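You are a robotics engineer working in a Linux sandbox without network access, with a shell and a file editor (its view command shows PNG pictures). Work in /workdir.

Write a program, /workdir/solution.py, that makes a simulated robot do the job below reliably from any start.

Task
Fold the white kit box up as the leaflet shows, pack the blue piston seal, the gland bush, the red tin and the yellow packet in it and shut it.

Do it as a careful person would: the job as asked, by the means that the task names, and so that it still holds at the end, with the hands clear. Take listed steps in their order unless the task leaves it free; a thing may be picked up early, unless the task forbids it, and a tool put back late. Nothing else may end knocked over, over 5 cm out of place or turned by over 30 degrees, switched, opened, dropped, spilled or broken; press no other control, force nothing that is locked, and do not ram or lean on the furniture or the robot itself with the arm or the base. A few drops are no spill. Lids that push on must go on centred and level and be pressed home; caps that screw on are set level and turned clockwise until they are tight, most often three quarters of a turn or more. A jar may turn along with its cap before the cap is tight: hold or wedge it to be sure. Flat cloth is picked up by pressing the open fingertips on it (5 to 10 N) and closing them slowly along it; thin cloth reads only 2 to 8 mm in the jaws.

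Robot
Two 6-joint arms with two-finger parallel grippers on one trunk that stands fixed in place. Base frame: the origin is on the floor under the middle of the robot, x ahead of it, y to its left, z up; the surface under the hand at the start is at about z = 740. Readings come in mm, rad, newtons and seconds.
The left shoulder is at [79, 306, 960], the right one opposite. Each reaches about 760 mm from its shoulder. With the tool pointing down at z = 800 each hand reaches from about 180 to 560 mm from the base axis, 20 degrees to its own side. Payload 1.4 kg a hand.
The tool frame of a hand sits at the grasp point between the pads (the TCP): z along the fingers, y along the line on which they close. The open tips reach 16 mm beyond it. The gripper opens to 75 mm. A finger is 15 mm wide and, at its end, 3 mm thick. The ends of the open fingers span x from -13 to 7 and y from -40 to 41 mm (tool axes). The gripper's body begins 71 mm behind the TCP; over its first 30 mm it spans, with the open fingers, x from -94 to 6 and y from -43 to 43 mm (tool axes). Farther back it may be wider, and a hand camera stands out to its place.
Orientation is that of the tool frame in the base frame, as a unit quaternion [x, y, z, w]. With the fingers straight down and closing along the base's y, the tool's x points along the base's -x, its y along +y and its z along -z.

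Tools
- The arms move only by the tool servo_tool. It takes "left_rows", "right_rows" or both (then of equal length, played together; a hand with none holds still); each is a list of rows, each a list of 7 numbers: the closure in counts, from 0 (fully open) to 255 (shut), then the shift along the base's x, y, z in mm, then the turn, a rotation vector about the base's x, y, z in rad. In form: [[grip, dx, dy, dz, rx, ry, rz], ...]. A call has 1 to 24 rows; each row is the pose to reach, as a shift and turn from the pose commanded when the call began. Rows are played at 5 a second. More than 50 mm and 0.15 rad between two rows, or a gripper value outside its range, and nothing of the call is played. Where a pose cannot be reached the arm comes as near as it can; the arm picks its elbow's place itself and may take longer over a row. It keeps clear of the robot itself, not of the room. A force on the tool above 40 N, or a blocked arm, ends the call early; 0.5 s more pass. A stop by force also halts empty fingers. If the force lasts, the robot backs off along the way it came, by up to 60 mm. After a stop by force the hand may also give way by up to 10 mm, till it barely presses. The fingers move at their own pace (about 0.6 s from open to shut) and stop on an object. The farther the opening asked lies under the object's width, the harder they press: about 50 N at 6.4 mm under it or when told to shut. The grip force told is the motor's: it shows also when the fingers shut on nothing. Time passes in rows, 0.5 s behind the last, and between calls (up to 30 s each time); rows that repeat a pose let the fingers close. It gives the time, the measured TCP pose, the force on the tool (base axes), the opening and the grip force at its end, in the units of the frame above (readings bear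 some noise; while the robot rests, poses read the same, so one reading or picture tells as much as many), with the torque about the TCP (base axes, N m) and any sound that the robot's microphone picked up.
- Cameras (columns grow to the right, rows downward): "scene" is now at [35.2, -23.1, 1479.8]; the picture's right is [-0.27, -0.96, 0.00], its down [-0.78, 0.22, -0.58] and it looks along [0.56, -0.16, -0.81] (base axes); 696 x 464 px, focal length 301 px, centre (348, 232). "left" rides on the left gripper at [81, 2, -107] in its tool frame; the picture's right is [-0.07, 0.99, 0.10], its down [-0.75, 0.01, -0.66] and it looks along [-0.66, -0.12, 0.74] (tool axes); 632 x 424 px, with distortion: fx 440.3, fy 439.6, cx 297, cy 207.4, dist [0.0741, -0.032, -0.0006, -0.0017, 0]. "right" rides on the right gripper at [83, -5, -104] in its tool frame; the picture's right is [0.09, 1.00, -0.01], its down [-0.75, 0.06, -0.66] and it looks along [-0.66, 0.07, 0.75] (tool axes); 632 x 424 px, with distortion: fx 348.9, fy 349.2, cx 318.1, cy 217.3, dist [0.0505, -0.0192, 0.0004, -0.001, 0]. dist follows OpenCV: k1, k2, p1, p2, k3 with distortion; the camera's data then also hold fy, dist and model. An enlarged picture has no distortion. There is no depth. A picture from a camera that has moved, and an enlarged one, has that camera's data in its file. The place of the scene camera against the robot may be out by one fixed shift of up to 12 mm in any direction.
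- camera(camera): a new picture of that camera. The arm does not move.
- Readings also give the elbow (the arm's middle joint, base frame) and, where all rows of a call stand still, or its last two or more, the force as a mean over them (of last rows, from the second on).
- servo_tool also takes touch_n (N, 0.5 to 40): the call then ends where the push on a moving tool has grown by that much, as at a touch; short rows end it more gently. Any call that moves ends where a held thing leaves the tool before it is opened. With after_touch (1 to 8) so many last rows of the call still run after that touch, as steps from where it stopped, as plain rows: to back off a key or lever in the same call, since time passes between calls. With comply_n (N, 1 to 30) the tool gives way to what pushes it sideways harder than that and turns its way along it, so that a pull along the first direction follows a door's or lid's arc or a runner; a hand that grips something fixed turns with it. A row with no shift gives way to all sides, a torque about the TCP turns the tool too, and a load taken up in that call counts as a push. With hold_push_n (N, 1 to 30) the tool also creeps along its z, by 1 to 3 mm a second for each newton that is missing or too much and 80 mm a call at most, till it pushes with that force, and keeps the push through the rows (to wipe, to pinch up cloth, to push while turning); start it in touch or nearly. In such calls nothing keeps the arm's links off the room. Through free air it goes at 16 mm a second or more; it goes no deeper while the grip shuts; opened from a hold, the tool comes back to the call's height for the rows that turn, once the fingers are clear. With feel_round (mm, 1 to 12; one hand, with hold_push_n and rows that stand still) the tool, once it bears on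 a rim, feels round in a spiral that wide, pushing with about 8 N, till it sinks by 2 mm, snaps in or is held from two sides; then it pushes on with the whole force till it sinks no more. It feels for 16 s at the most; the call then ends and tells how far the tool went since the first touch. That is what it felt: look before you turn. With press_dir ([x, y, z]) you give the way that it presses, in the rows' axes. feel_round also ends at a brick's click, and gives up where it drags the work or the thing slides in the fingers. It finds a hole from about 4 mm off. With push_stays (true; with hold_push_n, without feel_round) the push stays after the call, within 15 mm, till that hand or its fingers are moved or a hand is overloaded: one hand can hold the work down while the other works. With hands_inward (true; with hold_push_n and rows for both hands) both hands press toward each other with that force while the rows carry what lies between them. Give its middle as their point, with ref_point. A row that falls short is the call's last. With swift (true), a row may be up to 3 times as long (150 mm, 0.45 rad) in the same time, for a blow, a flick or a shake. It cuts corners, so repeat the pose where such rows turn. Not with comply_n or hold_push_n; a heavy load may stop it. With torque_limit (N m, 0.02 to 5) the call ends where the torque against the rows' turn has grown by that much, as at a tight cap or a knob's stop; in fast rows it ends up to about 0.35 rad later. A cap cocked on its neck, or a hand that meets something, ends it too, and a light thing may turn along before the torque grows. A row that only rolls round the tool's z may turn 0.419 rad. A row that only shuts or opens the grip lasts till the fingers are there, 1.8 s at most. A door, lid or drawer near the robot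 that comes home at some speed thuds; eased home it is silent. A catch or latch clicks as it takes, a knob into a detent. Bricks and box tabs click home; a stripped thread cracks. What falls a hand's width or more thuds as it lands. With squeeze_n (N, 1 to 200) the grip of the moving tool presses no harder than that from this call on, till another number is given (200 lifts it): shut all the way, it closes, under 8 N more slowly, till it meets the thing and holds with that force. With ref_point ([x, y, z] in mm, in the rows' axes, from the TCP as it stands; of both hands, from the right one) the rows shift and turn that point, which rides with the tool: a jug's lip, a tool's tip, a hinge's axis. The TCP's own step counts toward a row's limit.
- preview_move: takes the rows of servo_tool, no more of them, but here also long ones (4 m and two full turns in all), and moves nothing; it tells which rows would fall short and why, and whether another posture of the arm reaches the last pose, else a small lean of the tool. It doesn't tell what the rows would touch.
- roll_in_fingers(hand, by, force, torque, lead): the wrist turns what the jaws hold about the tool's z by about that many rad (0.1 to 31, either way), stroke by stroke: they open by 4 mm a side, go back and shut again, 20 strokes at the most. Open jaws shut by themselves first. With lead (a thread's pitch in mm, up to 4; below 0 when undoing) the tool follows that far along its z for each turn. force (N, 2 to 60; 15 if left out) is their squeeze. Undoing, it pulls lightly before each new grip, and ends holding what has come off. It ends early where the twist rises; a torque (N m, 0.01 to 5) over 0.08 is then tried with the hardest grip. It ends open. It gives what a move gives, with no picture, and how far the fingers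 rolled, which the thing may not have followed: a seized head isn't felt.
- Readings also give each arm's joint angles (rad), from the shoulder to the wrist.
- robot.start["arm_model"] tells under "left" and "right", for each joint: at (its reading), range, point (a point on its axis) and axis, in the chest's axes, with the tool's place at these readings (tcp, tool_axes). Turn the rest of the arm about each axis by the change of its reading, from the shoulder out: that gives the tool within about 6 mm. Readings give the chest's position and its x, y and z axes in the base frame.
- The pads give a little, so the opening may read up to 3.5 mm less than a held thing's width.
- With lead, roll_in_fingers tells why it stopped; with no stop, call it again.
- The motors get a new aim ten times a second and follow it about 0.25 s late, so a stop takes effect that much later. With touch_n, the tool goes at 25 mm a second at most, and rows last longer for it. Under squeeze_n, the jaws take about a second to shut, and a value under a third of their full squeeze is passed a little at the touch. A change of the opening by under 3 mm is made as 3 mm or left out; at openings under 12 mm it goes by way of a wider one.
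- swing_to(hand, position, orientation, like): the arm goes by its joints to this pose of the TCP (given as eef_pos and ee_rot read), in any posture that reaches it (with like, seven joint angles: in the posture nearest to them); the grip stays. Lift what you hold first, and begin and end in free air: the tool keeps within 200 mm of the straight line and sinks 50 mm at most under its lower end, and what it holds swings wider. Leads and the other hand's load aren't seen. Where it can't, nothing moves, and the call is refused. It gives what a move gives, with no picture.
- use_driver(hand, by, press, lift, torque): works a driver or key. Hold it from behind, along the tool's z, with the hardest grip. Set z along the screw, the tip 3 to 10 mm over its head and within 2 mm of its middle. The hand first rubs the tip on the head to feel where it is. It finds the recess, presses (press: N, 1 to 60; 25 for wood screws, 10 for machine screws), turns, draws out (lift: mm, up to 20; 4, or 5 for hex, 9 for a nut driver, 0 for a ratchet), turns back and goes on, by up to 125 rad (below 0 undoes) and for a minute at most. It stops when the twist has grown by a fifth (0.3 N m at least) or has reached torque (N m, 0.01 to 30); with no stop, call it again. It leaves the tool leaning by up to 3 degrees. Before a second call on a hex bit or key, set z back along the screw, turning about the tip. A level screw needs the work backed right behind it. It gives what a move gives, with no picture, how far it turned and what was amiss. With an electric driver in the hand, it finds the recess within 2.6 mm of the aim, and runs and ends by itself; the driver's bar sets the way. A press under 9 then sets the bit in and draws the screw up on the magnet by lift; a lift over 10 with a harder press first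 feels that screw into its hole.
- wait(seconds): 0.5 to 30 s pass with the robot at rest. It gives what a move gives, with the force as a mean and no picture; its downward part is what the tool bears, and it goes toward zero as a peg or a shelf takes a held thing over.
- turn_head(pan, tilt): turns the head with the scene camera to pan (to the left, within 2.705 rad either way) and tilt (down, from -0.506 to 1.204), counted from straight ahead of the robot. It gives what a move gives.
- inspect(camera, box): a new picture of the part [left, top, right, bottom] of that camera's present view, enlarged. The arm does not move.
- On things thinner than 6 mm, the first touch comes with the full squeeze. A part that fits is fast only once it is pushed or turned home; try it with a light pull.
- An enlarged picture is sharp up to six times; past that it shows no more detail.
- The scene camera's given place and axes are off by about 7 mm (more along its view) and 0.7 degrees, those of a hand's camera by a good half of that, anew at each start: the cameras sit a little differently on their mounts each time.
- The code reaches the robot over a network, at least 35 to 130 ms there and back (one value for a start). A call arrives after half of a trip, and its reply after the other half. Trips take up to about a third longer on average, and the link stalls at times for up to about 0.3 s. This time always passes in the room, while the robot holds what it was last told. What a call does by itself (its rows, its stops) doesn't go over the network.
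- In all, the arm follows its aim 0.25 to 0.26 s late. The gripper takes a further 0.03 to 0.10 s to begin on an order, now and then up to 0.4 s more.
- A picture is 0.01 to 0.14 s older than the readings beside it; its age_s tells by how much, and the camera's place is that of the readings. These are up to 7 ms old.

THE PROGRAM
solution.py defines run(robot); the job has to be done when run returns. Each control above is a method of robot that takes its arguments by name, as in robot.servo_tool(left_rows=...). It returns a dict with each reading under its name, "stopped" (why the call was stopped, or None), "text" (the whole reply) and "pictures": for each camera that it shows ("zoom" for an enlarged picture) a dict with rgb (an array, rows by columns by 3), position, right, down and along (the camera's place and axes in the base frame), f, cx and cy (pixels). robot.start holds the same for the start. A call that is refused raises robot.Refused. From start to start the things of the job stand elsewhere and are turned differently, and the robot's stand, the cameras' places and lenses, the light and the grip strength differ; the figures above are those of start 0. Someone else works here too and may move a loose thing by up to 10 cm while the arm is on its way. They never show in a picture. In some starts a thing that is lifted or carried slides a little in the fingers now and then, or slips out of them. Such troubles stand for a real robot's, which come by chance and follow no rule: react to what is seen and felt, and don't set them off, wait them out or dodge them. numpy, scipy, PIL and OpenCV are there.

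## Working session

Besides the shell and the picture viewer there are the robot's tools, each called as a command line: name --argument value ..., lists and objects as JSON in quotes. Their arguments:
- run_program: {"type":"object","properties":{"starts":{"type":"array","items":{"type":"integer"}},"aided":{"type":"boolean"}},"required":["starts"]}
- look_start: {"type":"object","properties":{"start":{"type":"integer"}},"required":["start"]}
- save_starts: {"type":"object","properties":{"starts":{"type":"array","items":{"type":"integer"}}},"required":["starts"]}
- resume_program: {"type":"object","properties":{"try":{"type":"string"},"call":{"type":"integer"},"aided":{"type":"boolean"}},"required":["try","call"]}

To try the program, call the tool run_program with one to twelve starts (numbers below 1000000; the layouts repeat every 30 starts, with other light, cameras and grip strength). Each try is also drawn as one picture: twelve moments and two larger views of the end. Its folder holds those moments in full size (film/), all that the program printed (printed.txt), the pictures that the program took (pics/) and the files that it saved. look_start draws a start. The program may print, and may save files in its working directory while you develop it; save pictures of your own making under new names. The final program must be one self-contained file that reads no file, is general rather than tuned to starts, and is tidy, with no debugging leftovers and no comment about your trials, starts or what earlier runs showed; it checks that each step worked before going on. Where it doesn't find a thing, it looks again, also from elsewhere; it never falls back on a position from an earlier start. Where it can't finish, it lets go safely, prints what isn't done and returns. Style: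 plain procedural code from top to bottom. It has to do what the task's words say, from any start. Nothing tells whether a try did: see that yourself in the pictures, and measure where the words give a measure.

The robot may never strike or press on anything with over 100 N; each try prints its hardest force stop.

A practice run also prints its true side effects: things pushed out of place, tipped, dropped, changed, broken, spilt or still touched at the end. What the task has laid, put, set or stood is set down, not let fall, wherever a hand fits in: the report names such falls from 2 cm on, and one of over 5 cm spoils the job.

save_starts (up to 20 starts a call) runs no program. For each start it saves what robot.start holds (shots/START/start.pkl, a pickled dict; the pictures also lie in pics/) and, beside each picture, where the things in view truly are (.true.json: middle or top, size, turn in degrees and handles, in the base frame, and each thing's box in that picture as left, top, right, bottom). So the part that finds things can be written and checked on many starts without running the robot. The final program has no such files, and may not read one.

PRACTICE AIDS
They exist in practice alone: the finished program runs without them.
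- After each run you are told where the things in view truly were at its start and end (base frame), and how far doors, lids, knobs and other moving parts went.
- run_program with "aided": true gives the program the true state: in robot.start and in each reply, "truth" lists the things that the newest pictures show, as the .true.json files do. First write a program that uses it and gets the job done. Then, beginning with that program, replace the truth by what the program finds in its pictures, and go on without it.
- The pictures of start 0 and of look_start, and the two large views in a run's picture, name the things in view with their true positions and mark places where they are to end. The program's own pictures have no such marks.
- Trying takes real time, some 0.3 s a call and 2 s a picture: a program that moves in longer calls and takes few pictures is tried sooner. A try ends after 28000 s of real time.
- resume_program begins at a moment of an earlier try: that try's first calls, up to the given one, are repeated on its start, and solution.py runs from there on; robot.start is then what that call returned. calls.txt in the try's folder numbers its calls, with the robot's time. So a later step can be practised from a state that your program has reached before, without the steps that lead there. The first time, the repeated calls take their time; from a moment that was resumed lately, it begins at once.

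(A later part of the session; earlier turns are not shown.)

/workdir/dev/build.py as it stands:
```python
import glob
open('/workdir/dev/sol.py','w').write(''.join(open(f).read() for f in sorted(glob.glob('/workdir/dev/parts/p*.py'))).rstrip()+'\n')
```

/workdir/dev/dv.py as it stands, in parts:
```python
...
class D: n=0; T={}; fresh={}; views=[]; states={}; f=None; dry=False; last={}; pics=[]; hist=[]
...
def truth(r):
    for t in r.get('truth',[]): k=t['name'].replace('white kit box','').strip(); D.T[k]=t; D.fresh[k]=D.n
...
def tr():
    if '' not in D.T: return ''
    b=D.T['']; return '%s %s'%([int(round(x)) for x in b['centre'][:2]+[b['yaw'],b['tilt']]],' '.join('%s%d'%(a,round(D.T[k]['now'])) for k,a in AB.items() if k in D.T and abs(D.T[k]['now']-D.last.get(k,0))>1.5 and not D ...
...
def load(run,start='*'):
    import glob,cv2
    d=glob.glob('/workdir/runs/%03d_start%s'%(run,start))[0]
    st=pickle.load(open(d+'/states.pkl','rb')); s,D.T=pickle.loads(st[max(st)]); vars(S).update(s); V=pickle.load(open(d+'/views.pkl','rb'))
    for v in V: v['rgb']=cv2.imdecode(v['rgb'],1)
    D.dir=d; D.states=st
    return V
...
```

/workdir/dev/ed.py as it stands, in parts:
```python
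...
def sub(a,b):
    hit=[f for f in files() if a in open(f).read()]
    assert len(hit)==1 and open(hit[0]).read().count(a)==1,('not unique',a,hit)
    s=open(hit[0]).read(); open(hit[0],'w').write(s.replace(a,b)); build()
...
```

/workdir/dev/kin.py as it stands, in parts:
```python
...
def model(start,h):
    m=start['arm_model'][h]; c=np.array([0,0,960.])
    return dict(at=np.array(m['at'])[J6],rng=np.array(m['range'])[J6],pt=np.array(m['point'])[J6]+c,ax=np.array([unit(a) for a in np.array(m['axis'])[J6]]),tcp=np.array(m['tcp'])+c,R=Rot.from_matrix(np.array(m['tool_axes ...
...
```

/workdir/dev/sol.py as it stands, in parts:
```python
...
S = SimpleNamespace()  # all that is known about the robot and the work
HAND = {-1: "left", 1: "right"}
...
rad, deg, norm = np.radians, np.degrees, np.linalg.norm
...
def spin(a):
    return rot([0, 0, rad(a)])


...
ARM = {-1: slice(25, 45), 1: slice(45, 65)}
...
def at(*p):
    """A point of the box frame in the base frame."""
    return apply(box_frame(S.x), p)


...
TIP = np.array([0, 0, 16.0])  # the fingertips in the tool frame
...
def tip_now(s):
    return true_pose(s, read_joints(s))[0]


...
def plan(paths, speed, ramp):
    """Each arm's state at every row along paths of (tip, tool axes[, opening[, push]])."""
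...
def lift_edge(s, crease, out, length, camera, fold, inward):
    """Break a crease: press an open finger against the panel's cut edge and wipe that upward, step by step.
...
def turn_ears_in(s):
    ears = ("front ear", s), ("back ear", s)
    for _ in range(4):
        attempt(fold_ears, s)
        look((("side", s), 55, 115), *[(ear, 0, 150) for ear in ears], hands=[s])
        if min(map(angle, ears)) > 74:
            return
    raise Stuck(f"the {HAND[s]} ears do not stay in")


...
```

```bash
cd /workdir && cat dev/parts/p4.py; cat dev/full.py
```

```text
# ---------------------------------------------------------------- seeing the table and the parts

# How each part looks, and how that varies: its hue, its colour's strength, how much darker it is
# in the middle, its width and how much of its bounding box it fills.
PARTS = {
    "yellow packet": ([48, .75, .21, 49, .93], [6, .3, .1, 5, .04]),
    "blue piston seal": ([-146, .7, .25, 47, .81], [8, .25, .35, 5, .025]),
    "red tin": ([5, 1.05, .09, 45, .81], [7, .3, .07, 5, .025]),
    "gland bush": ([28, .65, .62, 42, .8], [6, .25, .25, 4, .025]),
}


def disc(radius):
    return cv2.getStructuringElement(cv2.MORPH_ELLIPSE, (2 * int(radius) + 1,) * 2)


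def morph(mask, operation, radius):
    return cv2.morphologyEx(mask.astype(np.uint8), operation, disc(radius)) > 0


def cells(xy):
    """The indices of places in the plan."""
    k = np.clip(np.round((np.asarray(xy)[..., :2] - PLAN[0, 0]) / GRID), 0, np.array(PLAN.shape[:2]) - 1).astype(int)
    return k[..., 0], k[..., 1]


def covered(outlines):
    mask = np.zeros(PLAN.shape[:2], np.uint8)
    for outline in outlines:
        cv2.fillPoly(mask, [np.stack(cells(outline)[::-1], -1).astype(np.int32)], 1)
    return mask > 0


def outlines(x):
    return [apply(F, np.pad(panel[3], ((0, 0), (0, 1)))) for F, panel in zip(panel_frames(x), PANELS.values())]


def depth(mask):
    """How far each cell of the plan lies inside the mask; below zero outside it."""
    return GRID * (distance_transform_edt(mask) - distance_transform_edt(~mask))


def map_table(view):
    """Find the bare table top: the smooth patch of one colour round the blank."""
    rgb, shows = plan_view(view, PLAN, 0)
    light = np.log(cv2.GaussianBlur(rgb, (0, 0), 1) + 25)
    blank = covered(outlines(S.x))
    beside = shows & (abs(depth(blank) + 40) < 20)
    change = light - np.median(light[beside], 0)
    slope = np.hypot(*np.gradient(light, axis=(0, 1))).max(2)
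    bare = morph((slope < .008 + 2 * np.median(slope[beside])) & (abs(change).max(2) < .7), cv2.MORPH_OPEN, 4)
    labels = label(bare)[0]
    top = blank.copy()
    for k in np.unique(labels[bare & beside]):
        tint = np.median(change[(labels == k) & beside], 0)
        top |= (labels == k) & (np.ptp(tint) + abs(tint).max() / 3 < (.3 if (labels == k).sum() > 1500 else .08))
    hull = covered([cv2.convexHull(PLAN[top].astype(np.float32))[:, 0]])
    S.top = depth(binary_fill_holes(morph(top, cv2.MORPH_CLOSE, 14)) | hull & ~shows) + 8


def see_parts(view, middle=(440, 0), half=(330, 600)):
    """The loose parts that a view shows near a place: name: (x, y, heading of the long side, width)."""
    step = 1.25 if view["side"] else 2
    xy = np.stack(np.meshgrid(*[np.arange(m - h, m + h, step) for m, h in zip(middle, half)], indexing="ij"), -1)
    rgb, shows = plan_view(view, xy, 9)
    light = np.log(cv2.GaussianBlur(rgb, (0, 0), 1) + 12)
    r, g, b = np.moveaxis(light, 2, 0)
    bare = shows & (S.top[cells(xy)] > 15) & (depth(covered(outlines(S.x)))[cells(xy)] < -20)
    if bare.sum() < 300:
        bare = shows & (r - b >= np.median((r - b)[shows])) if shows.any() else ~shows
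    table, square = np.median(light[bare], 0), np.ones((int(76 / step),) * 2)
    ground = (np.ptp(light - table, axis=2) < .25) & (r > table[0] - .7) | (b > table[2] + .1)
    warm = np.max([k * (w - np.maximum(cv2.morphologyEx(w, cv2.MORPH_OPEN, square), table[0] - level))
                   for k, w, level in [(1.5, r - g, table[1]), (1, r - b, table[2])]], 0)
    eye, places, doubts = camera_pose(view, S.x)[0], [], []
    for colour in (warm, np.minimum(b - r, table[0] - r + .1)):
        seeds = cv2.GaussianBlur(np.clip(colour, 0, .6), (0, 0), 14 / step)
        for seed in np.argwhere((seeds > .06) & (seeds == cv2.dilate(seeds, disc(20 / step)))):
            away = norm(xy - xy[tuple(seed)], axis=2)
            strength = np.percentile(colour[away < 26], 80)
            mask = (colour > .42 * strength) & (away < 52)
            labels = label(morph(mask, cv2.MORPH_OPEN, 1))[0]
            mask = np.isin(labels, labels[away < 20]) & (labels > 0)
            if mask.sum() * step ** 2 < 350 or ground[abs(away - 52) < 6].mean() < .3:
                continue
            hull = cv2.convexHull(xy[mask].astype(np.float32))
            centre, size, turn = cv2.minAreaRect(hull)
            if any(norm(place[:2] - centre) < 25 for place in places):
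                continue
            sides = size - abs((centre - eye[:2]) @ spin(turn)[:2, :2]) * 14 / (eye[2] - S.x[TABLE])
            R, G, B = rgb[mask].mean(0)
            radius = norm(xy - centre, axis=2)
            looks = np.array([deg(np.arctan2(1.73 * (G - B), 2 * R - G - B)), strength,
                              np.percentile(r[radius < 20], 85) - np.percentile(r[radius < 9], 35),
                              min(size), cv2.contourArea(hull) / np.prod(size)])
            places.append(np.array([*centre, turn + 90 * sides.argmax(), *looks]))
            odd = np.clip(-S.top[cells(centre)] / 40, 0, 1.5) + 1 - shows[mask].mean()
            doubts.append([norm((looks - usual) / spread) + odd for usual, spread in PARTS.values()])
    doubts = np.vstack([*doubts, np.full((4, 4), 4.5)])
    return {list(PARTS)[k]: np.r_[places[i], doubts[i, k]] for i, k in zip(*linear_sum_assignment(doubts)) if i < len(places)}


def find_parts(names):
    """Look for parts on the table: from the head, then with the hands out of the way, then from the hands."""
    missing = set(names)
    for k, spot in enumerate([None, None, (75, 270, 100), (-20, 290, -110), (30, 300, 30), (-30, 330, -30), None]):
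        if spot:
            for s in HAND:
                travel(s, above(*shoulder(s), 170) + spin(-s * spot[0])[:, 0] * spot[1], upright(-s * spot[2], -20))
        elif k:
            clear_view(-1, 1)
        for s in HAND if spot else [0]:
            for name, place in see_parts(take(s)).items():
                if name in missing and all(norm(place[:2] - S.parts[n][:2]) > 30 for n in set(names) - missing):
                    S.parts[name] = place
                    missing.remove(name)
        if not missing:
            return
    raise Stuck(f"the {' and the '.join(missing)} cannot be found")


# ---------------------------------------------------------------- moving the parts

CORNERS = np.array([(x, k * y, z) for k in (-1, 1)  # of the gripper's body and its camera, from the fingertips
                    for x, y, z in [(-94, 60, -80), (6, 60, -80), (115, 22, -121), (115, 22, -166), (7, 42, 0)]], float)


def shoulder(s):
    return S.model[s]["point"][0][:2]


def trunk_room(s, tip, R):
    """By how much a hand clears the robot's trunk and its shoulder."""
    P = tip + CORNERS @ R.T
    return min(norm(np.maximum(P * [1, -s, 1] - [145, 465, 870], 0), axis=1).min(),
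               norm(P[:, :2] - shoulder(s), axis=1).min() - 90) - 28


def posture(s, tip, R):
    """Joint angles for a pose with the tool downward, and by how many degrees they miss its axes."""
    bearing = bearing_of(tip[:2] - 200 * R[:2, 2] - shoulder(s))
    roll = wrap(bearing - bearing_of(-R[:, 0]))
    return true_inverse(s, tip, R, rad([s * bearing, 25, 100, 55, 90, s * np.clip(roll, -110, 110)]))


def travel(s, tip, R, opening=None, speed=45):
    """Swing a hand round its shoulder to a pose, keeping its height."""
    path, start, (goal, lean) = [], aim(s)[0], posture(s, tip, R)
    if lean > 30:
        raise Stuck(f"the {HAND[s]} hand cannot reach {tip.round()}")
    for u, q in zip(np.linspace(0, 1, 5)[1:], np.linspace(S.arm[s]["q"], goal, 5)[1:]):
        p, Q, _ = true_pose(s, q)
        p[2] = start[2] + (tip[2] - start[2]) * u
        while trunk_room(s, p, Q) < 0 and u < 1:
            p[0] += 10
        path.append((p, Q, opening))
    go(s, *path, speed=speed)


def settle(s):
    """Make up for what friction has left between the fingertips and their aim."""
    tip, R = aim(s)
    for _ in range(2):
        if norm(tip - tip_now(s)) > 2.5:
            go(s, (aim(s)[0] + np.clip(.8 * (tip - tip_now(s)), -6, 6), R))


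def approach(s, name, place, leans=(15, 0, 28, -15, -27, 40, -36, -45), across=None, limit=np.inf):
    """The tool axes with which a part is best taken or put at a place, across a given heading if any."""
    tip, options = above(*place[:2], 5), []
    others = np.array([p[:2] for k, p in S.parts.items() if k != name]).reshape(-1, 2)
    free = np.minimum(S.top, -depth(covered(outlines(S.x)))) if angle("back") else S.top
    bearing = bearing_of(place[:2] - shoulder(s))
    for rank, lean in enumerate(leans):
        for turn in range(0, 360, 15):
            heading = turn + (bearing if across is None else across)
            R = upright(heading, lean)
            cost = 15 * rank + abs(wrap(heading - bearing)) / 4
            cost += 0 if across is None else [0, 50, 150, 400, 300, 200, 120][min(turn % 180, -turn % 180) // 15]
            cost += np.clip(15 - free[cells(tip + CORNERS[::5] @ R.T)], 0, 60).sum() * (cs(heading) > -.2)
            cost += 4 * sum(np.maximum(45 - norm(others - (tip + k * R[:, 1])[:2], axis=1), 0).sum() for k in (-42, 42))
            options.append((cost, R))
    for cost, R in sorted(options, key=lambda option: option[0]):
        if cost < limit and all(trunk_room(s, p, R) > 0 and posture(s, p, R)[1] < 2 for p in (tip, tip + 35 * Z)):
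            return R


def long_side(name):
    return S.parts[name][2] if name == "yellow packet" else None


def look_closely(s, name):
    """Hover near a part till the hand's camera shows it where it was expected."""
    for _ in range(3):
        place = S.parts[name]
        way = place[:2] - shoulder(s)
        short = max(0, norm(way) - 440)
        spot = np.maximum(shoulder(s) + np.clip(norm(way), 160, 440) * unit(way), [205, -np.inf])
        R = approach(s, name, spot, (0, -15, -27, -36), None if short else long_side(name))
        if R is None:
            break
        R = upright(bearing_of(way)) if short else R
        tip = above(*spot, 70 + .2 * short)
        go(s, *rise(s, 70))
        travel(s, tip + R[:, 0] * np.clip(trunk_room(s, tip, R), 0, 30), R, 75)
        S.parts[name] = see_parts(take(s), place[:2], (140, 140)).get(name, place)
        if S.parts[name] is place:
            break
        if norm(S.parts[name][:2] - place[:2]) < 20:
            return
    raise Stuck(f"the {name} is not where it was seen")


def check_grip(s, name):
    if not 24 < gap(s) < 68:
        raise Stuck(f"the {name} is not in the jaws")


def pick(s, name, R):
    """Set the open fingertips on the table round a part, raise them a little and grip it gently."""
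    tip = above(*S.parts[name][:2], 0)
    travel(s, tip + 55 * Z, R, 75)
    go(s, (tip + 30 * Z, R), speed=12)
    settle(s)
    tip = aim(s)[0] - 30 * Z
    go(s, (tip, R), (tip, R, 75, -6 * Z), speed=10)
    tip[2] = tip_now(s)[2]
    go(s, (tip + 6 * Z, R), ramp=6)
    go(s, *[(tip + z * Z, R, 0) for z in (6, 6, 6, 6, 6, 6, 8, 10, 11, 12)], squeeze_n=9)
    check_grip(s, name)
    S.held[s] = name


def put(s, name, tip, R, height):
    """Carry a part at a height to its place, set it down and let go."""
    go(s, *rise(s, height), speed=20)
    travel(s, above(*tip[:2], height), R, speed=30)
    check_grip(s, name)
    go(s, (tip + 24 * Z, R), speed=15)
    settle(s)
    go(s, (aim(s)[0] - 24 * Z, R), (aim(s)[0] - 24 * Z, R, 0, -2.5 * Z), speed=8)
    check_grip(s, name)
    go(s, *[(*aim(s), min(75, gap(s) + 14))] * 3, squeeze_n=200)
    del S.held[s]
    go(s, *rise(s, 75), speed=20)
    S.parts[name] = np.array([*tip[:2], bearing_of(R[:, 0])])


def hand_for(name):
    return -1 if S.parts[name][1] > 0 else 1


def draw_near(s, name):
    """Hook the shut fingers over a part that the jaws cannot reach, and draw it toward the shoulder."""
    way = np.r_[S.parts[name][:2] - shoulder(s), 0]
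    far, way = min(norm(way) + 38, 728), unit(way)
    tip, R = above(*shoulder(s), 11) + far * way, upright(bearing_of(way), 55) @ spin(s * 57)
    travel(s, tip - 40 * way + 45 * Z, R, 0)
    go(s, (tip + 18 * Z, R), speed=10)
    settle(s)
    go(s, *[(aim(s)[0] - back * way + up * Z, R) for back, up in [(0, -18), (60, -18), (45, 20)]], speed=8)
    S.parts[name][:2] -= 45 * way[:2]


def set_aside(name, needed):
    """Move a part to a bare spot within easy reach, outside the room that the box needs."""
    s = hand_for(name)
    look_closely(s, name)
    for _ in range(3):
        if approach(s, name, S.parts[name]) is None and norm(S.parts[name][:2] - shoulder(s)) > 600:
            draw_near(s, name)
            look_closely(s, name)
    way = PLAN - shoulder(s)
    lack = [45 - S.top, depth(needed) + 45, abs(norm(way, axis=2) - 335) - 85, 270 - PLAN[..., 0],
            (10 - S.top[cells(PLAN + 100 * unit(way))]) / 10, 120 + s * PLAN[..., 1]]
    lack += [95 - norm(PLAN - p[:2], axis=2) for k, p in S.parts.items() if k != name]
    cost = 20 * np.maximum(lack, 0).sum(0) + norm(PLAN - S.parts[name][:2], axis=2) + norm(PLAN - [360, -s * 330], axis=2)
    spot = PLAN.reshape(-1, 2)[cost.argmin()]
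    R = approach(s, name, S.parts[name], across=long_side(name))
    Q = None if R is None else approach(s, name, spot, [deg(np.arcsin(-R[2, 0]))])
    if Q is None:
        raise Stuck(f"the {name} is out of reach")
    pick(s, name, R)
    put(s, name, above(*spot, 8), Q, 42)


# ---------------------------------------------------------------- bringing the blank in front of the robot


def placed(pose, points):
    """Points of the box frame on the table, with the box at a pose (x, y, yaw)."""
    return np.array(points, float)[..., :2] @ spin(pose[2])[:2, :2].T + pose[:2]


def choose_place():
    """The pose nearest to the middle between the arms at which the blank lies clear on the table."""
    poses = np.stack(np.meshgrid([420, 430, 440, 452], np.arange(-130, 70, 10), np.arange(-102, -83, 3)), -1)
    lid, front = EDGES[EDGES[:, 2] > 0, 1:3], [(-48, -180), (48, -170)]
    return min(poses.reshape(-1, 3).astype(float), key=lambda pose: (((pose - [430, 0, -96]) / [12, 22, 3]) ** 2).sum()
               + 2 * max(0, 22 - S.top[cells(placed(pose, lid))].min()) + max(0, 12 - S.top[cells(placed(pose, front))].min()))


def swung(pose, pivot, turn):
    """The poses of the blank as it turns about a point of its middle line."""
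    return np.array([np.r_[placed(np.r_[placed(pose, (0, pivot)), yaw], (0, -pivot)), yaw]
                     for yaw in pose[2] + np.linspace(0, turn, 7)])


def route(goal):
    """The strokes that bring the blank to the goal: its poses in each, and the point of its edge that is pushed."""
    pose, turn, strokes = S.x[:3], wrap(goal[2] - S.x[2]), []
    shifts = np.stack(np.meshgrid(*[np.arange(-240, 241, 20)] * 2, [0]), -1).reshape(-1, 1, 3)
    count = int(abs(turn) / 48) + (abs(turn) > 4)
    for _ in range(count):
        options = []
        for x, y, pivot in [(129, -90, 176), (118, 210, -60)]:
            edge, poses = (x * np.sign(turn * y), y), swung(pose, pivot, turn / count)
            border = np.vstack([placed(p, EDGES[::9, 1:3]) for p in poses[::2]]) + shifts[..., :2]
            tips = np.array([placed(p, (1.15 * edge[0], y)) for p in poses]) + shifts[..., :2]
            stretch = np.min([abs(norm(tips - shoulder(s), axis=2) - 400).max(1) for s in HAND], 0)
            lack = [(8 - S.top[cells(border)].min(1)) / 2, 30 - S.top[cells(tips)].min(1), stretch - 150,
                    255 - tips[..., 0].min(1)]
            cost = 24 * np.maximum(lack, 0).sum(0) + (150 * shifts.any(2) + norm(shifts, axis=2)
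                                                      + norm((poses[-1] + shifts - goal)[..., :2], axis=2))[:, 0]
            options.append((cost.min(), poses + shifts[cost.argmin()], edge))
        _, poses, edge = min(options, key=lambda option: option[0])
        strokes += [(np.linspace(pose, poses[0], 7), None)] * bool(norm(poses[0] - pose) > 1) + [(poses, edge)]
        pose = poses[-1]
    return strokes + [(np.linspace(pose, [*goal[:2], pose[2]], 7), None)] * bool(norm(pose[:2] - goal[:2]) > 12)


def slide(poses, edge):
    """Make a stroke with shut fingertips: along the table against the blank's edge, or pressed on its floor."""
    if edge:
        outs = [26, *np.linspace(4, -6 - .3 * np.ptp(poses[:, 2]), 7)]
        spots = [placed(pose, (edge[0] + np.sign(edge[0]) * out, edge[1])) for pose, out in zip(poses[[0, *range(7)]], outs)]
    else:
        spots = [placed(poses[0] + u * (poses[-1] - poses[0]), (0, 25)) for u in np.linspace(0, 1.02, 7)]
    tips, force, path = np.array([above(*spot, 1 if edge else 4) for spot in spots]), 3.5 if edge else 12, []
    s = min(HAND, key=lambda k: abs(norm(spots - shoulder(k), axis=1) - 400).max())
    for tip, way in zip(tips, unit(np.gradient(tips, axis=0))):
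        reach = tip[:2] - shoulder(s)
        lean = np.interp(norm(reach), [240, 400, 470, 660], [-27, 0, 0, 40])
        while trunk_room(s, tip, upright(bearing_of(reach), lean)) < 0 and lean > -36:
            lean -= 3
        path.append((tip, upright(bearing_of(reach), lean), 0, force * (.55 * way - Z)))
    (first, R), (last, Q) = path[0][:2], path[-1][:2]
    stand_back(-s)
    go(s, *rise(s, 70))
    travel(s, first + 60 * Z, R, 0)
    go(s, (first + 12 * Z, R), (first, R), (first, R, 0, -force * Z), *path, path[-1], (last, Q, 0, -force * Z),
       (last, Q), (last - 6 * way + 20 * Z, Q), speed=11)
    S.x[:3] = poses[-1]
    stand_back(s)


def work_room(pose, front=-190):
    return covered([placed(pose, mirrored([(150, front), (178, front + 70), (178, 230), (90, 300)]))])


def advance_blank(strokes):
    """Clear the way for these strokes and the room for folding, then make the first stroke."""
    swept = [placed(pose, panel[3]) for poses, _ in strokes for pose in poses for panel in PANELS.values()]
    swept += [placed(poses[0], edge * np.array([[1, .8], [1.3, .8], [1.3, 1.2], [1, 1.2]])) for poses, edge in strokes if edge]
    needed = work_room(S.place) | work_room(S.lid_place, -90) | covered(swept)
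    for name in sorted(PARTS, key=lambda name: -abs(S.parts[name][1])):
        if depth(needed)[cells(S.parts[name])] > -30:
            stand_back(-hand_for(name))
            set_aside(name, needed)
    if strokes:
        slide(*strokes[0])
        see_blank()
import sys; sys.path.insert(0,'/workdir/dev')
import sol,dv
from dv import *
def run(robot): main(robot,go)
def go():
    table_hooks(); fold_hooks(); lift_hooks(); sol.run(S.robot)
```

```bash
cd /workdir && cat dev/hh.py && cat dev/dv.py && cat dev/lg.py && cat dev/au.py | head -80; ls runs | tail -15
```

```text
"""hh.py run start a b : readings of calls a..b in box frame (or base with -b)"""
import sys,pickle; sys.path.insert(0,'/workdir/dev')
import dv,sol,numpy as np
from sol import *
a=sys.argv[1:]; dv.load(int(a[0]),a[1]); lo,hi=int(a[2]),int(a[3])
ks=[k for k in dv.D.states if k<=lo]
if ks: vars(S).update(pickle.loads(dv.D.states[max(ks)])[0])
for n,st,r in pickle.load(open(dv.D.dir+'/hist.pkl','rb')):
    dv.truth(r); t=dv.tr()
    if lo<=n<=hi:
        ks=[k for k in dv.D.states if k<n]
        if ks: vars(S).update(pickle.loads(dv.D.states[max(ks)])[0])
        S.reply=r; o=[]
        for s in HAND:
            if '-'+HAND[-s][0] in a: continue
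            tip,R,_=true_pose(s,read_joints(s)); F=np.array(r[HAND[s]+'_wrist_force'])
            if '-b' in a: tip=tip-S.x[3]*Z
            else: tip=(tip-at(0,0,0))@spin(S.x[2]); F=F@spin(S.x[2])
            o.append('%s%s F%s g%.0f'%(HAND[s][0],tip.round().astype(int),F.round().astype(int),gap(s))+(' h%.0f ty%.1f'%(bearing_of(-R[:,0]),deg(R[2,1])) if '-b' in a else '')+(' q%s'%deg(read_joints(s)).round().astype(int) if '-q' in a else ''))
        print(n,[x for x in st if x not in('go','move','attempt')][-1:][0] if st else '',*o,t)
"""dev wrapper: logging, truth, state dumps"""
import sys,pickle,time,traceback,copy,os
import numpy as np
import sol
from sol import S
np.set_printoptions(precision=1,suppress=True,linewidth=220)
class D: n=0; T={}; fresh={}; views=[]; states={}; f=None; dry=False; last={}; pics=[]; hist=[]
SH={'left side':('side',-1),'right side':('side',1),'left front ear':('front ear',-1),'right front ear':('front ear',1),'left back ear':('back ear',-1),'right back ear':('back ear',1),'front wall':'front','wall top':'top','inner wall':'inner','back wall':'back','lid':'lid','left lid wing':('wing',-1),'right lid wing':('wing',1),'lid flap':'flap'}
AB=dict(zip(SH,'L R LF RF LB RB F T I B Lid LW RW Fl'.split()))
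def log(*a): print(*a,file=D.f,flush=True)
def truth(r):
    for t in r.get('truth',[]): k=t['name'].replace('white kit box','').strip(); D.T[k]=t; D.fresh[k]=D.n
def dump(): return pickle.dumps(({k:(light(v) if k=='overview' else v) for k,v in vars(S).items() if k!='robot'},D.T))
def light(v): return {k:x for k,x in v.items() if k!='channels' and not isinstance(k,tuple)}
class Rob:
    def __init__(s,r): s.r=r; s.start=r.start; s.Refused=getattr(r,'Refused',Exception)
    def __getattr__(s,name):
        def f(**k):
            D.n+=1; r=getattr(s.r,name)(**k); truth(r)
            if r['stopped']: log('STOP',D.n,r['stopped'][:110])
            if 'left_eef_pos' not in r and 'heard' in r['text']: log('HEARD',D.n,name)
            if name=='preview_move':
                if 'every row' not in r['text']: log('SHORT',D.n,[x.name for x in traceback.extract_stack() if x.filename.endswith('sol.py') and x.name not in('go','move','call')][-1:],r['text'][0],r['text'].split('(',1)[-1][:90])
            elif name not in('camera','inspect'):
                D.hist.append((D.n,[x.name for x in traceback.extract_stack() if x.filename.endswith(('sol.py','solution.py'))][1:-2],{a:b for a,b in r.items() if a not in('pictures','text')}))
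                for l in r['text'].split('\n'):
                    if l and not l.startswith(('stopped','t:','left_','right_','chest','head','left joints allow','stops so far','right joints allow')): log('NOTE',D.n,l[:160])
            return r
        return f
def tr():
    if '' not in D.T: return ''
    b=D.T['']; return '%s %s'%([int(round(x)) for x in b['centre'][:2]+[b['yaw'],b['tilt']]],' '.join('%s%d'%(a,round(D.T[k]['now'])) for k,a in AB.items() if k in D.T and abs(D.T[k]['now']-D.last.get(k,0))>1.5 and not D.last.update({k:D.T[k]['now']})))
def show(tag,hs=()):
    log(D.n,tag,'t%.0f'%S.reply['t'],tr(),*['| %s e%s F%s g%.0f'%(sol.HAND[s][0],((sol.tip_now(s)-sol.aim(s)[0])@sol.spin(S.x[2])).round().astype(int),(sol.push_now(s)@sol.spin(S.x[2])).round().astype(int),sol.gap(s)) for s in hs])
def hook(name,after=None,before=None):
    f=getattr(sol,name)
    def g(*a,**k):
        if before: before(*a,**k)
        r=f(*a,**k)
        if after: after(r,*a,**k)
        return r
    g.__name__=f.__name__; setattr(sol,name,g)
def keep(v,*a,**k):
    import cv2
    D.views.append(dict(light(v),rgb=cv2.imencode('.png',v['rgb'])[1],n=D.n,x=S.x.copy(),T=copy.deepcopy(D.T))); v['rec']=D.views[-1]
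def fitted(r,views,*a,**k):
    for v in views:
        if 'rec' in v: v['rec'].update(fit=r[0].copy(),share=r[2])
    D.share=r[2]
def mark(*a,**k):
    o=getattr(S,'overview',None)
    if o: o.pop('rec',0)
    D.states.setdefault(D.n,dump())
def main(robot,go,state=None):
    D.f=open('log.txt','w'); t=time.time(); R=Rob(robot)
    hook('take',keep); hook('refine',fitted)
    if state:
        D.n=state[1]; s,D.T=pickle.loads(pickle.load(open(f'/workdir/runs/{state[0]}/states.pkl','rb'))[state[1]]); vars(S).update(s); S.robot=R
    else: sol.begin(R)
    truth(robot.start)
    try: go()
    except sol.Stuck as e: log('STUCK',e,[x.name for x in traceback.extract_tb(e.__traceback__) if x.name!='g'][2:])
    except Exception: log(traceback.format_exc())
    finally:
        mark(); show('end real%.0f'%(time.time()-t))
        for k in ('views','states','hist'): pickle.dump(getattr(D,k),open(k+'.pkl','wb'))
def load(run,start='*'):
    import glob,cv2
    d=glob.glob('/workdir/runs/%03d_start%s'%(run,start))[0]
    st=pickle.load(open(d+'/states.pkl','rb')); s,D.T=pickle.loads(st[max(st)]); vars(S).update(s); V=pickle.load(open(d+'/views.pkl','rb'))
    for v in V: v['rgb']=cv2.imdecode(v['rgb'],1)
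    D.dir=d; D.states=st
    return V
def draw(v,x=None):
    import cv2
    x=v.get('fit',v['x']) if x is None else x; im=v['rgb'].copy(); eye,R=sol.camera_pose(v,x); k,P,n,c=sol.visible_edges(v,x,eye,R)
    for u,cr in zip(sol.project(v,eye,R,P),sol.EDGES[k,5]): cv2.circle(im,(int(u[0]+.5),int(u[1]+.5)),1,(0,0,255) if cr else (255,0,0),-1)
    return im
def tp(name):
    t=D.T.get(name); return np.array(t['centre'][:2]+[t['yaw']]) if t else np.zeros(3)
def gauge():
    b=D.T.get(''); return S.x[:4]-(b['centre'][:2]+[b['yaw'],b['foot_top_z'][0]]) if b else S.x[:4]
def table_hooks():
    hook('steady',lambda r,v:None if r else log(D.n,'unsteady',v['side'],'%.2f'%D.share))
    hook('see_blank',lambda r:log(D.n,'blank %.2f'%D.share,S.x[:3]))
    hook('find_parts',lambda r,n:log(D.n,'place',S.place,[(k[0],(S.parts[k][:2]-tp(k)[:2]).round().tolist(),round(S.parts[k][-1],1).item()) for k in n]))
    hook('look_closely',lambda r,s,k:log(D.n,'close',k[0],S.parts[k][:2]-D.p[:2],S.parts[k][2:].round(2).tolist()),lambda s,k:setattr(D,'p',S.parts[k].copy()))
    hook('pick',lambda r,s,*a:show('pick',[s]))
    hook('put',lambda r,s,k,*a:log(D.n,'put',S.parts[k],tp(k)))
    hook('slide',lambda r,g,e:log(D.n,'slide',e and e[1],g[-1]))
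    for n in ('make_room','calibrate'): hook(n,lambda r,n=n:(mark(),log(D.n,n,'t%.0f'%S.reply['t'],gauge())))
def look_after(r,*ch,**k):
    out=[]; bad=False; names=[c[0] for c in ch]
    for t,nm in SH.items():
        e=sol.angle(nm)
        if t in D.T and D.n-D.fresh.get(t,0)<3:
            v=D.T[t]['now']
            if nm in names or abs(e-v)>6: out.append('%s%d/%d'%(AB[t],round(e),round(v)))
            if D.fix and abs(e-v)>12: S.x[sol.FOLD[nm]]=v; out[-1]+='!'
        elif nm in names: out.append('%s%d/?'%(AB[t],round(e)))
    log(D.n,'look t%.0f %.2f'%(S.reply['t'],D.share),gauge()[:3],*out,*(['rock%d/%d'%(S.x[4],D.T['']['tilt'])] if S.x[4] or D.T.get('',{}).get('tilt') else [])); mark()
D.fix=False
def fold_hooks():
    hook('look',look_after); sol.print=lambda *a:log('PRINT',*a)
    for n in ('crease_top','roll_front','tip_box','raise_lid','twist_wings','twist_flap','shut_lid'): hook(n,lambda r,s,*a,n=n:show(n,[s]))
D.looks=[]
_fh=fold_hooks
def fold_hooks():
    _fh(); hook('look',None,lambda *a,**k:(D.looks.append((D.n,a,k,S.x.copy())),pickle.dump(D.looks,open('looks.pkl','wb'))))
def lift_hooks():
    o=[]
    def rec(r,s,*p,**k):
        if len(p[-1])>3 and p[-1][2]==44: o.append('/'.join('%.0f'%D.T[n]['now'] for n in D.w if n in D.T))
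    def pre(s,crease,*a): D.w=['front wall','wall top','inner wall'] if crease[1] else [sol.HAND[s]+' side']; o.clear()
    hook('go',rec); hook('lift_edge',lambda r,*a:log('LIFT',a[-1],*o[2:]),pre)
"""compact logs: lg.py run [starts] ; one line a start, anomalies only"""
import sys,glob,re
OPT=sys.argv; FULL='-f' in sys.argv; sys.argv=[a for a in sys.argv if a[0]!='-']
run=int(sys.argv[1]); ds=[f'/workdir/runs/{run:03d}_start{n}' for n in sys.argv[2:]] or sorted(glob.glob(f'/workdir/runs/{run:03d}_start*'))
for d in ds:
    o=[]; prev=[]
    for l in open(d+'/log.txt').read().split('\n'):
        w=l.split()
        if not w: continue
        sq=lambda t:re.sub(r'\[ ','[',re.sub(r'\s+',' ',re.sub(r'(\d)\.\d?(?=[ \]])',r'\1',t)))
        if w[0]=='STOP' and 'left the tool' in l: o.append(w[1]+'lt')
        elif 'click' in l and w[0]=='NOTE': o.append('click'*l.count('click'))
        elif len(w)>1 and w[1]=='look':
            rest=l.split(']',1)[1].split(); rest=[re.sub(r'(-?\d+)/(-?\d+)',lambda m:m.group(2) if abs(int(m.group(1))-int(m.group(2)))<7 else m.group(0),x) for x in rest]
            rest=[x for x in rest if x not in prev or '/' not in x]; prev=l.split()
            if rest: o.append(w[0]+':'+' '.join(rest)+(' '+w[3] if float(w[3])<.58 else ''))
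        elif len(w)>1 and w[1] in('close','put','calibrate','make_room'): pass
        elif w[0]=='LIFT': o.append('^'+str(max(int(x.split('/')[0]) for x in w[2:])))
        elif len(w)>1 and w[1]=='pick': o.append('pick'+w[-1])
        elif len(w)>1 and w[1]=='blank': o.append(sq('='+l[l.index('['):]))
        elif len(w)>1 and w[1] in('slide','place'): o.append(sq(l[l.index(' ')+1:l.index(']')+1]).replace('slide None','D').replace('slide','T'))
        elif len(w)>1 and w[1] in('crease_top','roll_front','tip_box','raise_lid','twist_wings','twist_flap','shut_lid','end'): o.append(re.sub(r' (L|R|LF|RF|LB|RB)(8[6-9]|9[0-2])\b','',sq(l.split('|')[0])).replace(',','').strip())
        elif w[0]=='PRINT' and 'stopped in row' in l: o.append(w[1])
        else: o.append('\n  '+l.split('(the readings')[0].split('Not done')[0][:150]+'\n ')
    o=[x for i,x in enumerate(o) if not(x.startswith(('\n','place','=')) and x in o[:i]) and not('SHORT' in x and 'SHORT' in o[i-1])]
    if not FULL: o=[x[0] if x[:2] in('D ','T ') else x for x in o if x[0]!='=']
    if '-v' not in OPT:
        ok=r'(\d+:(L|R)(8[7-9]|9\d) (.F-3\d .B-3\d|.F(89|9\d) .B(8[6-9]|9\d))|\d+ roll_front .* F(8[7-9]|90) T9\d I5\d|\d+:F89|\d+ tip_box .* 1[2-6]\].*|\d+ raise_lid .* B(8[5-9]|90) Lid\d RW\d|\d+ twist_wings .* B3\d Lid0 LW5\d RW(5\d|6[0-2])|\d+:B3\d LW5\d RW(5\d|6[0-2])|\d+ twist_flap .*Fl(5[6-9]|6\d)|\d+:B3\d Fl(5[6-9]|6\d)/\?|\d+:B3\d( rock3\d|/\?)?|\s*SHORT \d+ ..twist_flap.. r row 17.*\s*|\d+lt)$'
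        o=[x for x in o if not re.match(ok,x)]; o=[re.sub(r' rock3\d$','',x).replace('pickg','g') for x in o]
    print('==',d.split('_')[-1],'; '.join(o))
"""clearance audit of the whole fold with the calibrations of real runs"""
import sys,pickle,glob,traceback; sys.path.insert(0,'/workdir/dev')
import dr,dv,sol,numpy as np
from sol import *
from col import armcloud,adist,sub,body
from multiprocessing import Pool
B={}
def check(rows,every=3):
    tag=[x.name for x in traceback.extract_stack() if x.filename.endswith('sol.py') and x.name not in('go','move','hold','settle','pin_for_front')]; tag=tag[0]+('.'+tag[-1] if len(tag)>1 else '')
    for i in sorted(set(range(0,len(rows),every))|{len(rows)-1}):
        st=rows[i]; qc={s:a['q']+tip_jacobian(s,a['q'])@a['push']/STIFFNESS for s,a in st.items()}
        C=[armcloud(dr.oldm(s),qc[s],st[s]['gap']) for s in HAND]; ks=['w1','w5','w6','cam','fore']
        for kind,v in [('cmd',adist(sub(C[0],ks),sub(C[1],ks))),('body',min(body(c) for c in C))]:
            B[tag,kind]=min(B.get((tag,kind),v),v)
dr.check=check
def fakelift(s,crease,out,length,camera,fold,inward):
    out=along(*out); arc=lambda a:cs(a)*out+sn(a)*Z; R=axes(-arc(81),along(*camera)); o=at(*crease)-22*arc(-9)
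    sol.go(s,*rise(s),(o+(length+11)*out+75*Z,R,44),(o+(length+11)*out,R),*[(o+length*arc(a),R,44,4*arc(a+90)-inward*arc(a)) for a in (0,15,30)]); return 39
fakelift.__code__=fakelift.__code__.replace(co_filename='sol.py',co_name='lift_edge')
def seq(which):
    def t(f,*a):
        try: f(*a)
        except Stuck as e: B[f.__name__,'IK']=(-1,str(e)[-30:])
    F=lambda **k:[S.x.__setitem__(FOLD[n],v) for n,v in k.items()]
    if 't' in which:
        for s in (-1,1): t(lift_side,s,12); t(fold_side,s)
        for s in (1,-1): t(fold_ears,s)
    if 'f' in which:
        t(lift_front,-1,13); t(look_at_front,-1); F(front=42); t(crease_top,-1); t(look_at_front,-1); t(raise_front,-1); F(front=42,top=25); t(look_at_front,-1); t(roll_front,-1); t(latch_front,-1)
    if 'l' in which:
        t(tip_box,-1); t(raise_lid,1); t(twist_wings,1); F(back=37); S.x[2]+=4; t(twist_flap,1); F(back=34)
        for s in (-1,1): t(park,s); t(lay_lid,-s); t(fold_wing,s); t(let_lid_up,-s)
        t(park,-1); t(set_tray_down,1); t(park,1); t(shut_lid,-1)
def one(a):
    d,pose,which=a; B.clear(); dr.setup(); st=pickle.load(open(d+'/states.pkl','rb')); s=pickle.loads(st[max(st)])[0]
    S.x[25:]=s['x'][25:]; S.x[3]=s['x'][3]; S.model=s['model']; S.x[:3]=pose; S.lid_place=np.array([352,pose[1]/2,-90.])
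    sol.look=lambda *a,**k:True; sol.lift_edge=fakelift; sol.plan=dr._plan; park(-1,1); sol.plan=dr.cplan
    seq(which); return dict(B)
if __name__=='__main__':
    which=sys.argv[1]; poses=eval(sys.argv[2]); ds=[f'/workdir/runs/083_start{n}' for n in (3,7,10,2)]
    J=[(d,p,which) for p in poses for d in ds]
    with Pool(8) as P: R=P.map(one,J)
    for k in dict.fromkeys(k for r in R for k in r):
        v=[r.get(k,(99,))[0] for r in R]
        if min(v)<(27 if k[1]=='body' else 24): print(k,v,min(r[k] for r in R if k in r)[1:])
083_start3
083_start7
083_start9
084_start10
084_start14
084_start3
084_start30
084_start31
084_start32
084_start34
084_start35
084_start38
084_start41
084_start42
084_start7
```

```bash
cd /workdir && cat > /tmp/st.py <<'E'
import sys,pickle,glob; sys.path.insert(0,'/workdir/dev')
import dv,sol,numpy as np
from sol import *
for s0 in sys.argv[2:]:
    dv.load(int(sys.argv[1]),s0); print('==',s0)
    H=pickle.load(open(dv.D.dir+'/hist.pkl','rb'))
    for n,st,r in H:
        dv.truth(r); t=dv.tr()
        if 'shut_lid' in st and 'swing_lid_over' not in st:
            ks=[k for k in dv.D.states if k<n]; vars(S).update(pickle.loads(dv.D.states[max(ks)])[0]); S.reply=r
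            print(n,*[((tip_now(s)-at(0,0,0))@spin(S.x[2])).round().astype(int) for s in HAND],t)
E
python3 /tmp/st.py 84 3 30 | head -60
```

```text
== 3
947 [-21 -57 104] [163  65 110] [340, -48, -92, 0] 
949 [-21 -57 104] [-16  83  29] [340, -48, -93, 0] B90
951 [-22 -50  98] [-16  83  28] [340, -48, -92, 0] Lid65
953 [-21 -33  92] [-16  79  29] [339, -48, -92, 0] Fl83
955 [-17   1  94] [-14  58  29] [313, -50, -93, 0] B78 Lid51 Fl137
957 [-16   8  94] [-12  48  29] [302, -52, -92, 0] Fl155
959 [-17   2  85] [-12  49  29] [302, -52, -92, 0] B76 Lid61
961 [-21 -47 100] [-18  73  29] [247, -47, -86, 2] B70 Lid43 Fl138
963 [-21 -27  93] [-16  63  30] [247, -47, -86, 0] B54 Lid61 Fl143
965 [-21  31 105] [-12  24  36] [252, -52, -85, 0] B45 Lid55 Fl168
967 [-20  26 103] [-14  27  35] [252, -53, -85, 0] B36 Lid70 Fl170
969 [-20  24  97] [-15  28  36] [252, -53, -85, 0] LB97 RB96 B26 Lid86
971 [-17   7  93] [-15  31  35] [252, -53, -85, 0] LB105 RB102 B33 Lid82 Fl161
973 [-21 -44 101] [-18  72  28] [246, -52, -85, 8] LB89 RB90 B58 Lid50 Fl141
975 [-18 -23  96] [-17  61  30] [246, -52, -84, 2] B51 Lid59 Fl147
977 [-21  29 104] [-12  17  36] [244, -53, -85, 0] B42 Lid55 Fl170
979 [-21  24  99] [-13  20  35] [243, -53, -85, 0] B30 Lid75
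981 [-20  20  94] [-13  19  36] [243, -53, -85, 0] LB95 RB94 B21 Lid88
983 [-8  2 92] [-18  74  28] [238, -59, -86, 1] LB102 RB99 B24 Fl164
985 [-8 -3 90] [-18  77  30] [238, -60, -86, 1] LB106 RB103 Fl161
987 [ -5 -27  80] [-18  77  30] [238, -60, -86, 0] RB105 B26 Lid86 Fl117
989 [ -5 -27  78] [-17  66  31] [238, -60, -86, 0] LB108 B23 Lid88
991 [-10 -27  70] [-14  48  34] [238, -60, -86, 0] LB111 RB110 B20 Lid91 LW97 RW98
993 [-18 -38  48] [161 115 150] [236, -51, -89, 0] LB128 RB134 B0 Lid120 LW120 RW116
995 [-23 -54 128] [162 115 150] [223, -172, -141, 25] 
== 30
936 [-21 -56 103] [163  66 110] [348, -46, -93, 0] 
938 [-21 -56 103] [-18  82  31] [348, -46, -92, 0] B90
940 [-21 -49  98] [-18  82  31] [347, -46, -92, 0] Lid65
942 [-22 -36  91] [-18  78  31] [346, -46, -92, 0] B88 Lid68 Fl84
944 [-21 -25  86] [-16  74  30] [342, -47, -93, 0] B85 Lid72 Fl117
946 [-21 -31  70] [-16  74  30] [342, -47, -93, 0] Lid80
948 [-21 -34  55] [-16  73  30] [343, -47, -93, 0] B87 Lid87 LW95 Fl115
950 [-21 -37  57] [-16  78  30] [343, -47, -93, 0] Fl113
952 [-21 -40  58] [-16  79  31] [340, -46, -93, 0] Fl91
954 [-23 -44  51] [-16  72  32] [340, -46, -93, 0] B89 Lid92 Fl88
956 [-25 -44  48] [-16  70  32] [339, -46, -93, 0] 
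958 [-25 -44  48] [162 115 149] [339, -46, -93, 0] 
960 [-21 -48 131] [162 115 149] [339, -46, -93, 0] RW92 Fl86
```

```bash
cd /workdir && python3 dev/lg.py 84 41 -f; python3 - <<'E'
import sys,pickle; sys.path.insert(0,'/workdir/dev')
import dv,sol,numpy as np
from sol import *
dv.load(84,41)
ks=sorted(dv.D.states); print(ks)
vars(S).update(pickle.loads(dv.D.states[ks[2]])[0])
print(S.x[:4],deg(S.arm[-1]['q']),deg(S.model[-1]['range']), S.x[ARM[-1]])
E
```

```text
== start41 =[438 -64 -122]; place [420 -120 -102]; g41; g52; T -90 [415 -123 -102 ]; =[409 -142 -105]; D [420 -120 -105]; =[424 -113 -105]; 
  PRINT lift_side: the left hand cannot reach [458.  30. 834.]
 ; 157:L0; 
  PRINT lift_side: the left hand cannot reach [457.  30. 834.]
 ; 168:L0; 179:L0; 190:L0; 201:L0; 
  PRINT lift_side: the left hand cannot reach [456.  30. 834.]
 ; 212:L0; 223:L0; 
  PRINT lift_side: the left hand cannot reach [456.  29. 834.]
 ; 234:L0; 245:L0; 
  PRINT lift_side: the left hand cannot reach [455.  29. 834.]
 ; 256:L0; 267:L0; 
  PRINT lift_side: the left hand cannot reach [455.  30. 834.]
 ; 278:L0; 
  PRINT Gave up because the left side does not stay up. 
 ; 286 end real278 t255 [430 -116 -105 0]
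[110, 146, 149, 157, 160, 168, 171, 179, 182, 190, 193, 201, 204, 212, 215, 223, 226, 234, 237, 245, 248, 256, 259, 267, 270, 278, 286]
[ 424.1 -114.6 -106.1  746.6] [ 30.7  62.5  35.9  81.7  90.  -13.8] [[-148.  -88.    2.  -88.    2. -118.]
 [ 173.  118.  175.   88.  178.  118.]] [ 0.1  0.1  0.1 -0.8 -0.8 -2.5 -6.6  1.2  1.9  0.5 -0.8  1.  -1.1  5.7 -0.   0.1  0.2  0.4  0.4  1.1]
```

```bash
cd /workdir && python3 - <<'E'
import sys,pickle; sys.path.insert(0,'/workdir/dev')
import dv,sol,numpy as np
from sol import *
dv.load(84,41)
ks=sorted(dv.D.states)
vars(S).update(pickle.loads(dv.D.states[ks[2]])[0])
inv=sol.inverse
def f(s,p,R,q,limits=(-9,9)):
    r=inv(s,p,R,q,limits); print((p+R@TIP).round(),deg(r[0]),'%.1f %.1f'%r[1:]); return r
sol.inverse=f
sol.move=lambda paths,**k:plan(paths,40,3)
try: lift_edge(-1,(-86.5,0,0),(-1,0,0),44.5,(0,-1,0),0,10)
except Stuck as e: print(e)
E
```

```text
[463.  72. 841.] [ 30.7  63.2  36.4  80.8  89.2 -16.3] 0.0 0.0
[463.  72. 841.] [ 30.7  63.2  36.4  80.8  89.2 -16.3] 0.0 0.0
[463.  72. 841.] [ 30.7  63.2  36.4  80.8  89.2 -16.3] 0.0 0.0
[463.  72. 841.] [ 30.7  63.2  36.4  80.8  89.2 -16.3] 0.0 0.0
[463.  57. 837.] [31.  67.9 28.1 84.1 87.4 -9.9] 0.0 0.2
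[463.  57. 837.] [31.  67.9 28.1 84.1 87.4 -9.9] 0.0 0.2
[463.  42. 833.] [31.2 70.  24.8 84.1 85.5 -3.4] 0.0 1.1
[463.  42. 833.] [31.2 70.  24.8 84.2 85.5 -3.4] 0.0 1.1
[463.  28. 829.] [31.1 70.6 24.4 84.2 83.7  5.9] 7.5 3.3
[463.  28. 829.] [31.1 70.6 24.4 84.2 83.7  5.9] 7.5 3.3
the left hand cannot reach [458.  30. 834.]
```

```bash
cd /workdir && cat dev/ed.py && python3 - <<'E'
import sys; sys.path.insert(0,'/workdir/dev')
from ed import *
sub('''        for _ in range(2):
            step = np.linalg.solve(J @ J.T + 25 * np.eye(6), J @ e)
            J[(q <= limits[0]) & (step < 0) | (q >= limits[1]) & (step > 0)] = 0
''','''        for _ in range(4):
            step = np.linalg.solve(J @ J.T + 25 * np.eye(6), J @ e)
            blocked = (q <= limits[0]) & (step < 0) | (q >= limits[1]) & (step > 0)
            if not blocked.any():
                break
            J[blocked.argmax()] = 0
''')
E
python3 - <<'E'
import sys,pickle; sys.path.insert(0,'/workdir/dev')
import dv,sol,numpy as np
from sol import *
dv.load(84,41)
ks=sorted(dv.D.states)
vars(S).update(pickle.loads(dv.D.states[ks[2]])[0])
inv=sol.inverse
def f(s,p,R,q,limits=(-9,9)):
    r=inv(s,p,R,q,limits); print((p+R@TIP).round(),deg(r[0]),'%.1f %.1f'%r[1:]); return r
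sol.inverse=f
sol.move=lambda paths,**k:plan(paths,40,3)+[1/0]
try: lift_edge(-1,(-86.5,0,0),(-1,0,0),44.5,(0,-1,0),0,10)
except Exception as e: print(e)
E
```

```text
import glob,re
def files(): return sorted(glob.glob('/workdir/dev/parts/p*.py'))
def sub(a,b):
    hit=[f for f in files() if a in open(f).read()]
    assert len(hit)==1 and open(hit[0]).read().count(a)==1,('not unique',a,hit)
    s=open(hit[0]).read(); open(hit[0],'w').write(s.replace(a,b)); build()
def put(text,after=None):
    """replace the def of the same name (or the def named in after with itself + text); text '' with after deletes"""
    text=text.strip('\n'); name=after or re.match(r'def (\w+)',text).group(1)
    for f in files():
        s=open(f).read(); m=re.search(r'^def %s\(.*?(?=\n\n\n|\n*\Z)'%name,s,re.S|re.M)
        if m:
            new=s[:m.start()-3]+s[m.end():] if not text else s[:m.end()]+'\n\n\n'+text+s[m.end():] if after else s[:m.start()]+text+s[m.end():]
            open(f,'w').write(new); return build()
    raise KeyError(name)
def build(): exec(open('/workdir/dev/build.py').read())
if __name__=='__main__':
    import sys; s=open('/workdir/dev/sol.py').read()
    for n in sys.argv[1:]: print(re.search(r'^def %s\(.*?(?=\n\n\n|\n*\Z)'%n,s,re.S|re.M).group(0))
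[463.  72. 841.] [ 30.7  63.2  36.4  80.8  89.2 -16.3] 0.0 0.0
[463.  72. 841.] [ 30.7  63.2  36.4  80.8  89.2 -16.3] 0.0 0.0
[463.  72. 841.] [ 30.7  63.2  36.4  80.8  89.2 -16.3] 0.0 0.0
[463.  72. 841.] [ 30.7  63.2  36.4  80.8  89.2 -16.3] 0.0 0.0
[463.  57. 837.] [31.  67.9 28.1 84.1 87.4 -9.9] 0.0 0.2
[463.  57. 837.] [31.  67.9 28.1 84.1 87.4 -9.9] 0.0 0.2
[463.  42. 833.] [31.2 70.  24.8 84.1 85.5 -3.4] 0.0 1.1
[463.  42. 833.] [31.2 70.  24.8 84.2 85.5 -3.4] 0.0 1.1
[463.  28. 829.] [31.4 70.7 24.4 82.5 83.8  3.2] 0.1 1.9
[463.  28. 829.] [31.4 70.7 24.4 82.5 83.8  3.2] 0.1 1.9
[463.  13. 825.] [31.6 71.2 24.4 80.6 82.1  9.9] 0.1 2.5
[463.  13. 825.] [31.6 71.2 24.4 80.6 82.1  9.9] 0.1 2.5
[463.  -1. 820.] [31.9 71.9 24.4 78.7 80.5 16.7] 0.1 2.8
[463.  -1. 820.] [31.9 71.9 24.4 78.7 80.5 16.7] 0.1 2.8
[462.  -1. 793.] [32.  75.1 24.4 76.8 80.5 16.5] 0.1 1.5
[462.  -1. 793.] [32.  75.1 24.4 76.8 80.5 16.5] 0.1 1.5
[462.  -2. 765.] [32.1 78.2 24.4 74.6 80.5 16.3] 0.0 0.6
[462.  -2. 765.] [32.1 78.2 24.4 74.6 80.5 16.3] 0.0 0.6
[462.  -2. 757.] [32.1 79.1 24.4 73.9 80.5 16.3] 0.0 0.4
[462.  -2. 757.] [32.1 79.1 24.4 73.9 80.5 16.3] 0.0 0.4
[462.  -2. 751.] [32.1 79.8 24.4 73.3 80.5 16.3] 0.0 0.3
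[462.  -2. 751.] [32.1 79.8 24.4 73.3 80.5 16.3] 0.0 0.3
[461.  -6. 746.] [32.5 80.4 24.4 72.5 80.5 16.7] 0.0 0.4
[461.  -6. 746.] [32.5 80.4 24.4 72.5 80.5 16.7] 0.0 0.4
[461.  -6. 746.] [32.5 80.4 24.4 72.5 80.5 16.7] 0.0 0.4
[461.  -6. 746.] [32.5 80.4 24.4 72.5 80.5 16.7] 0.0 0.4
division by zero
```

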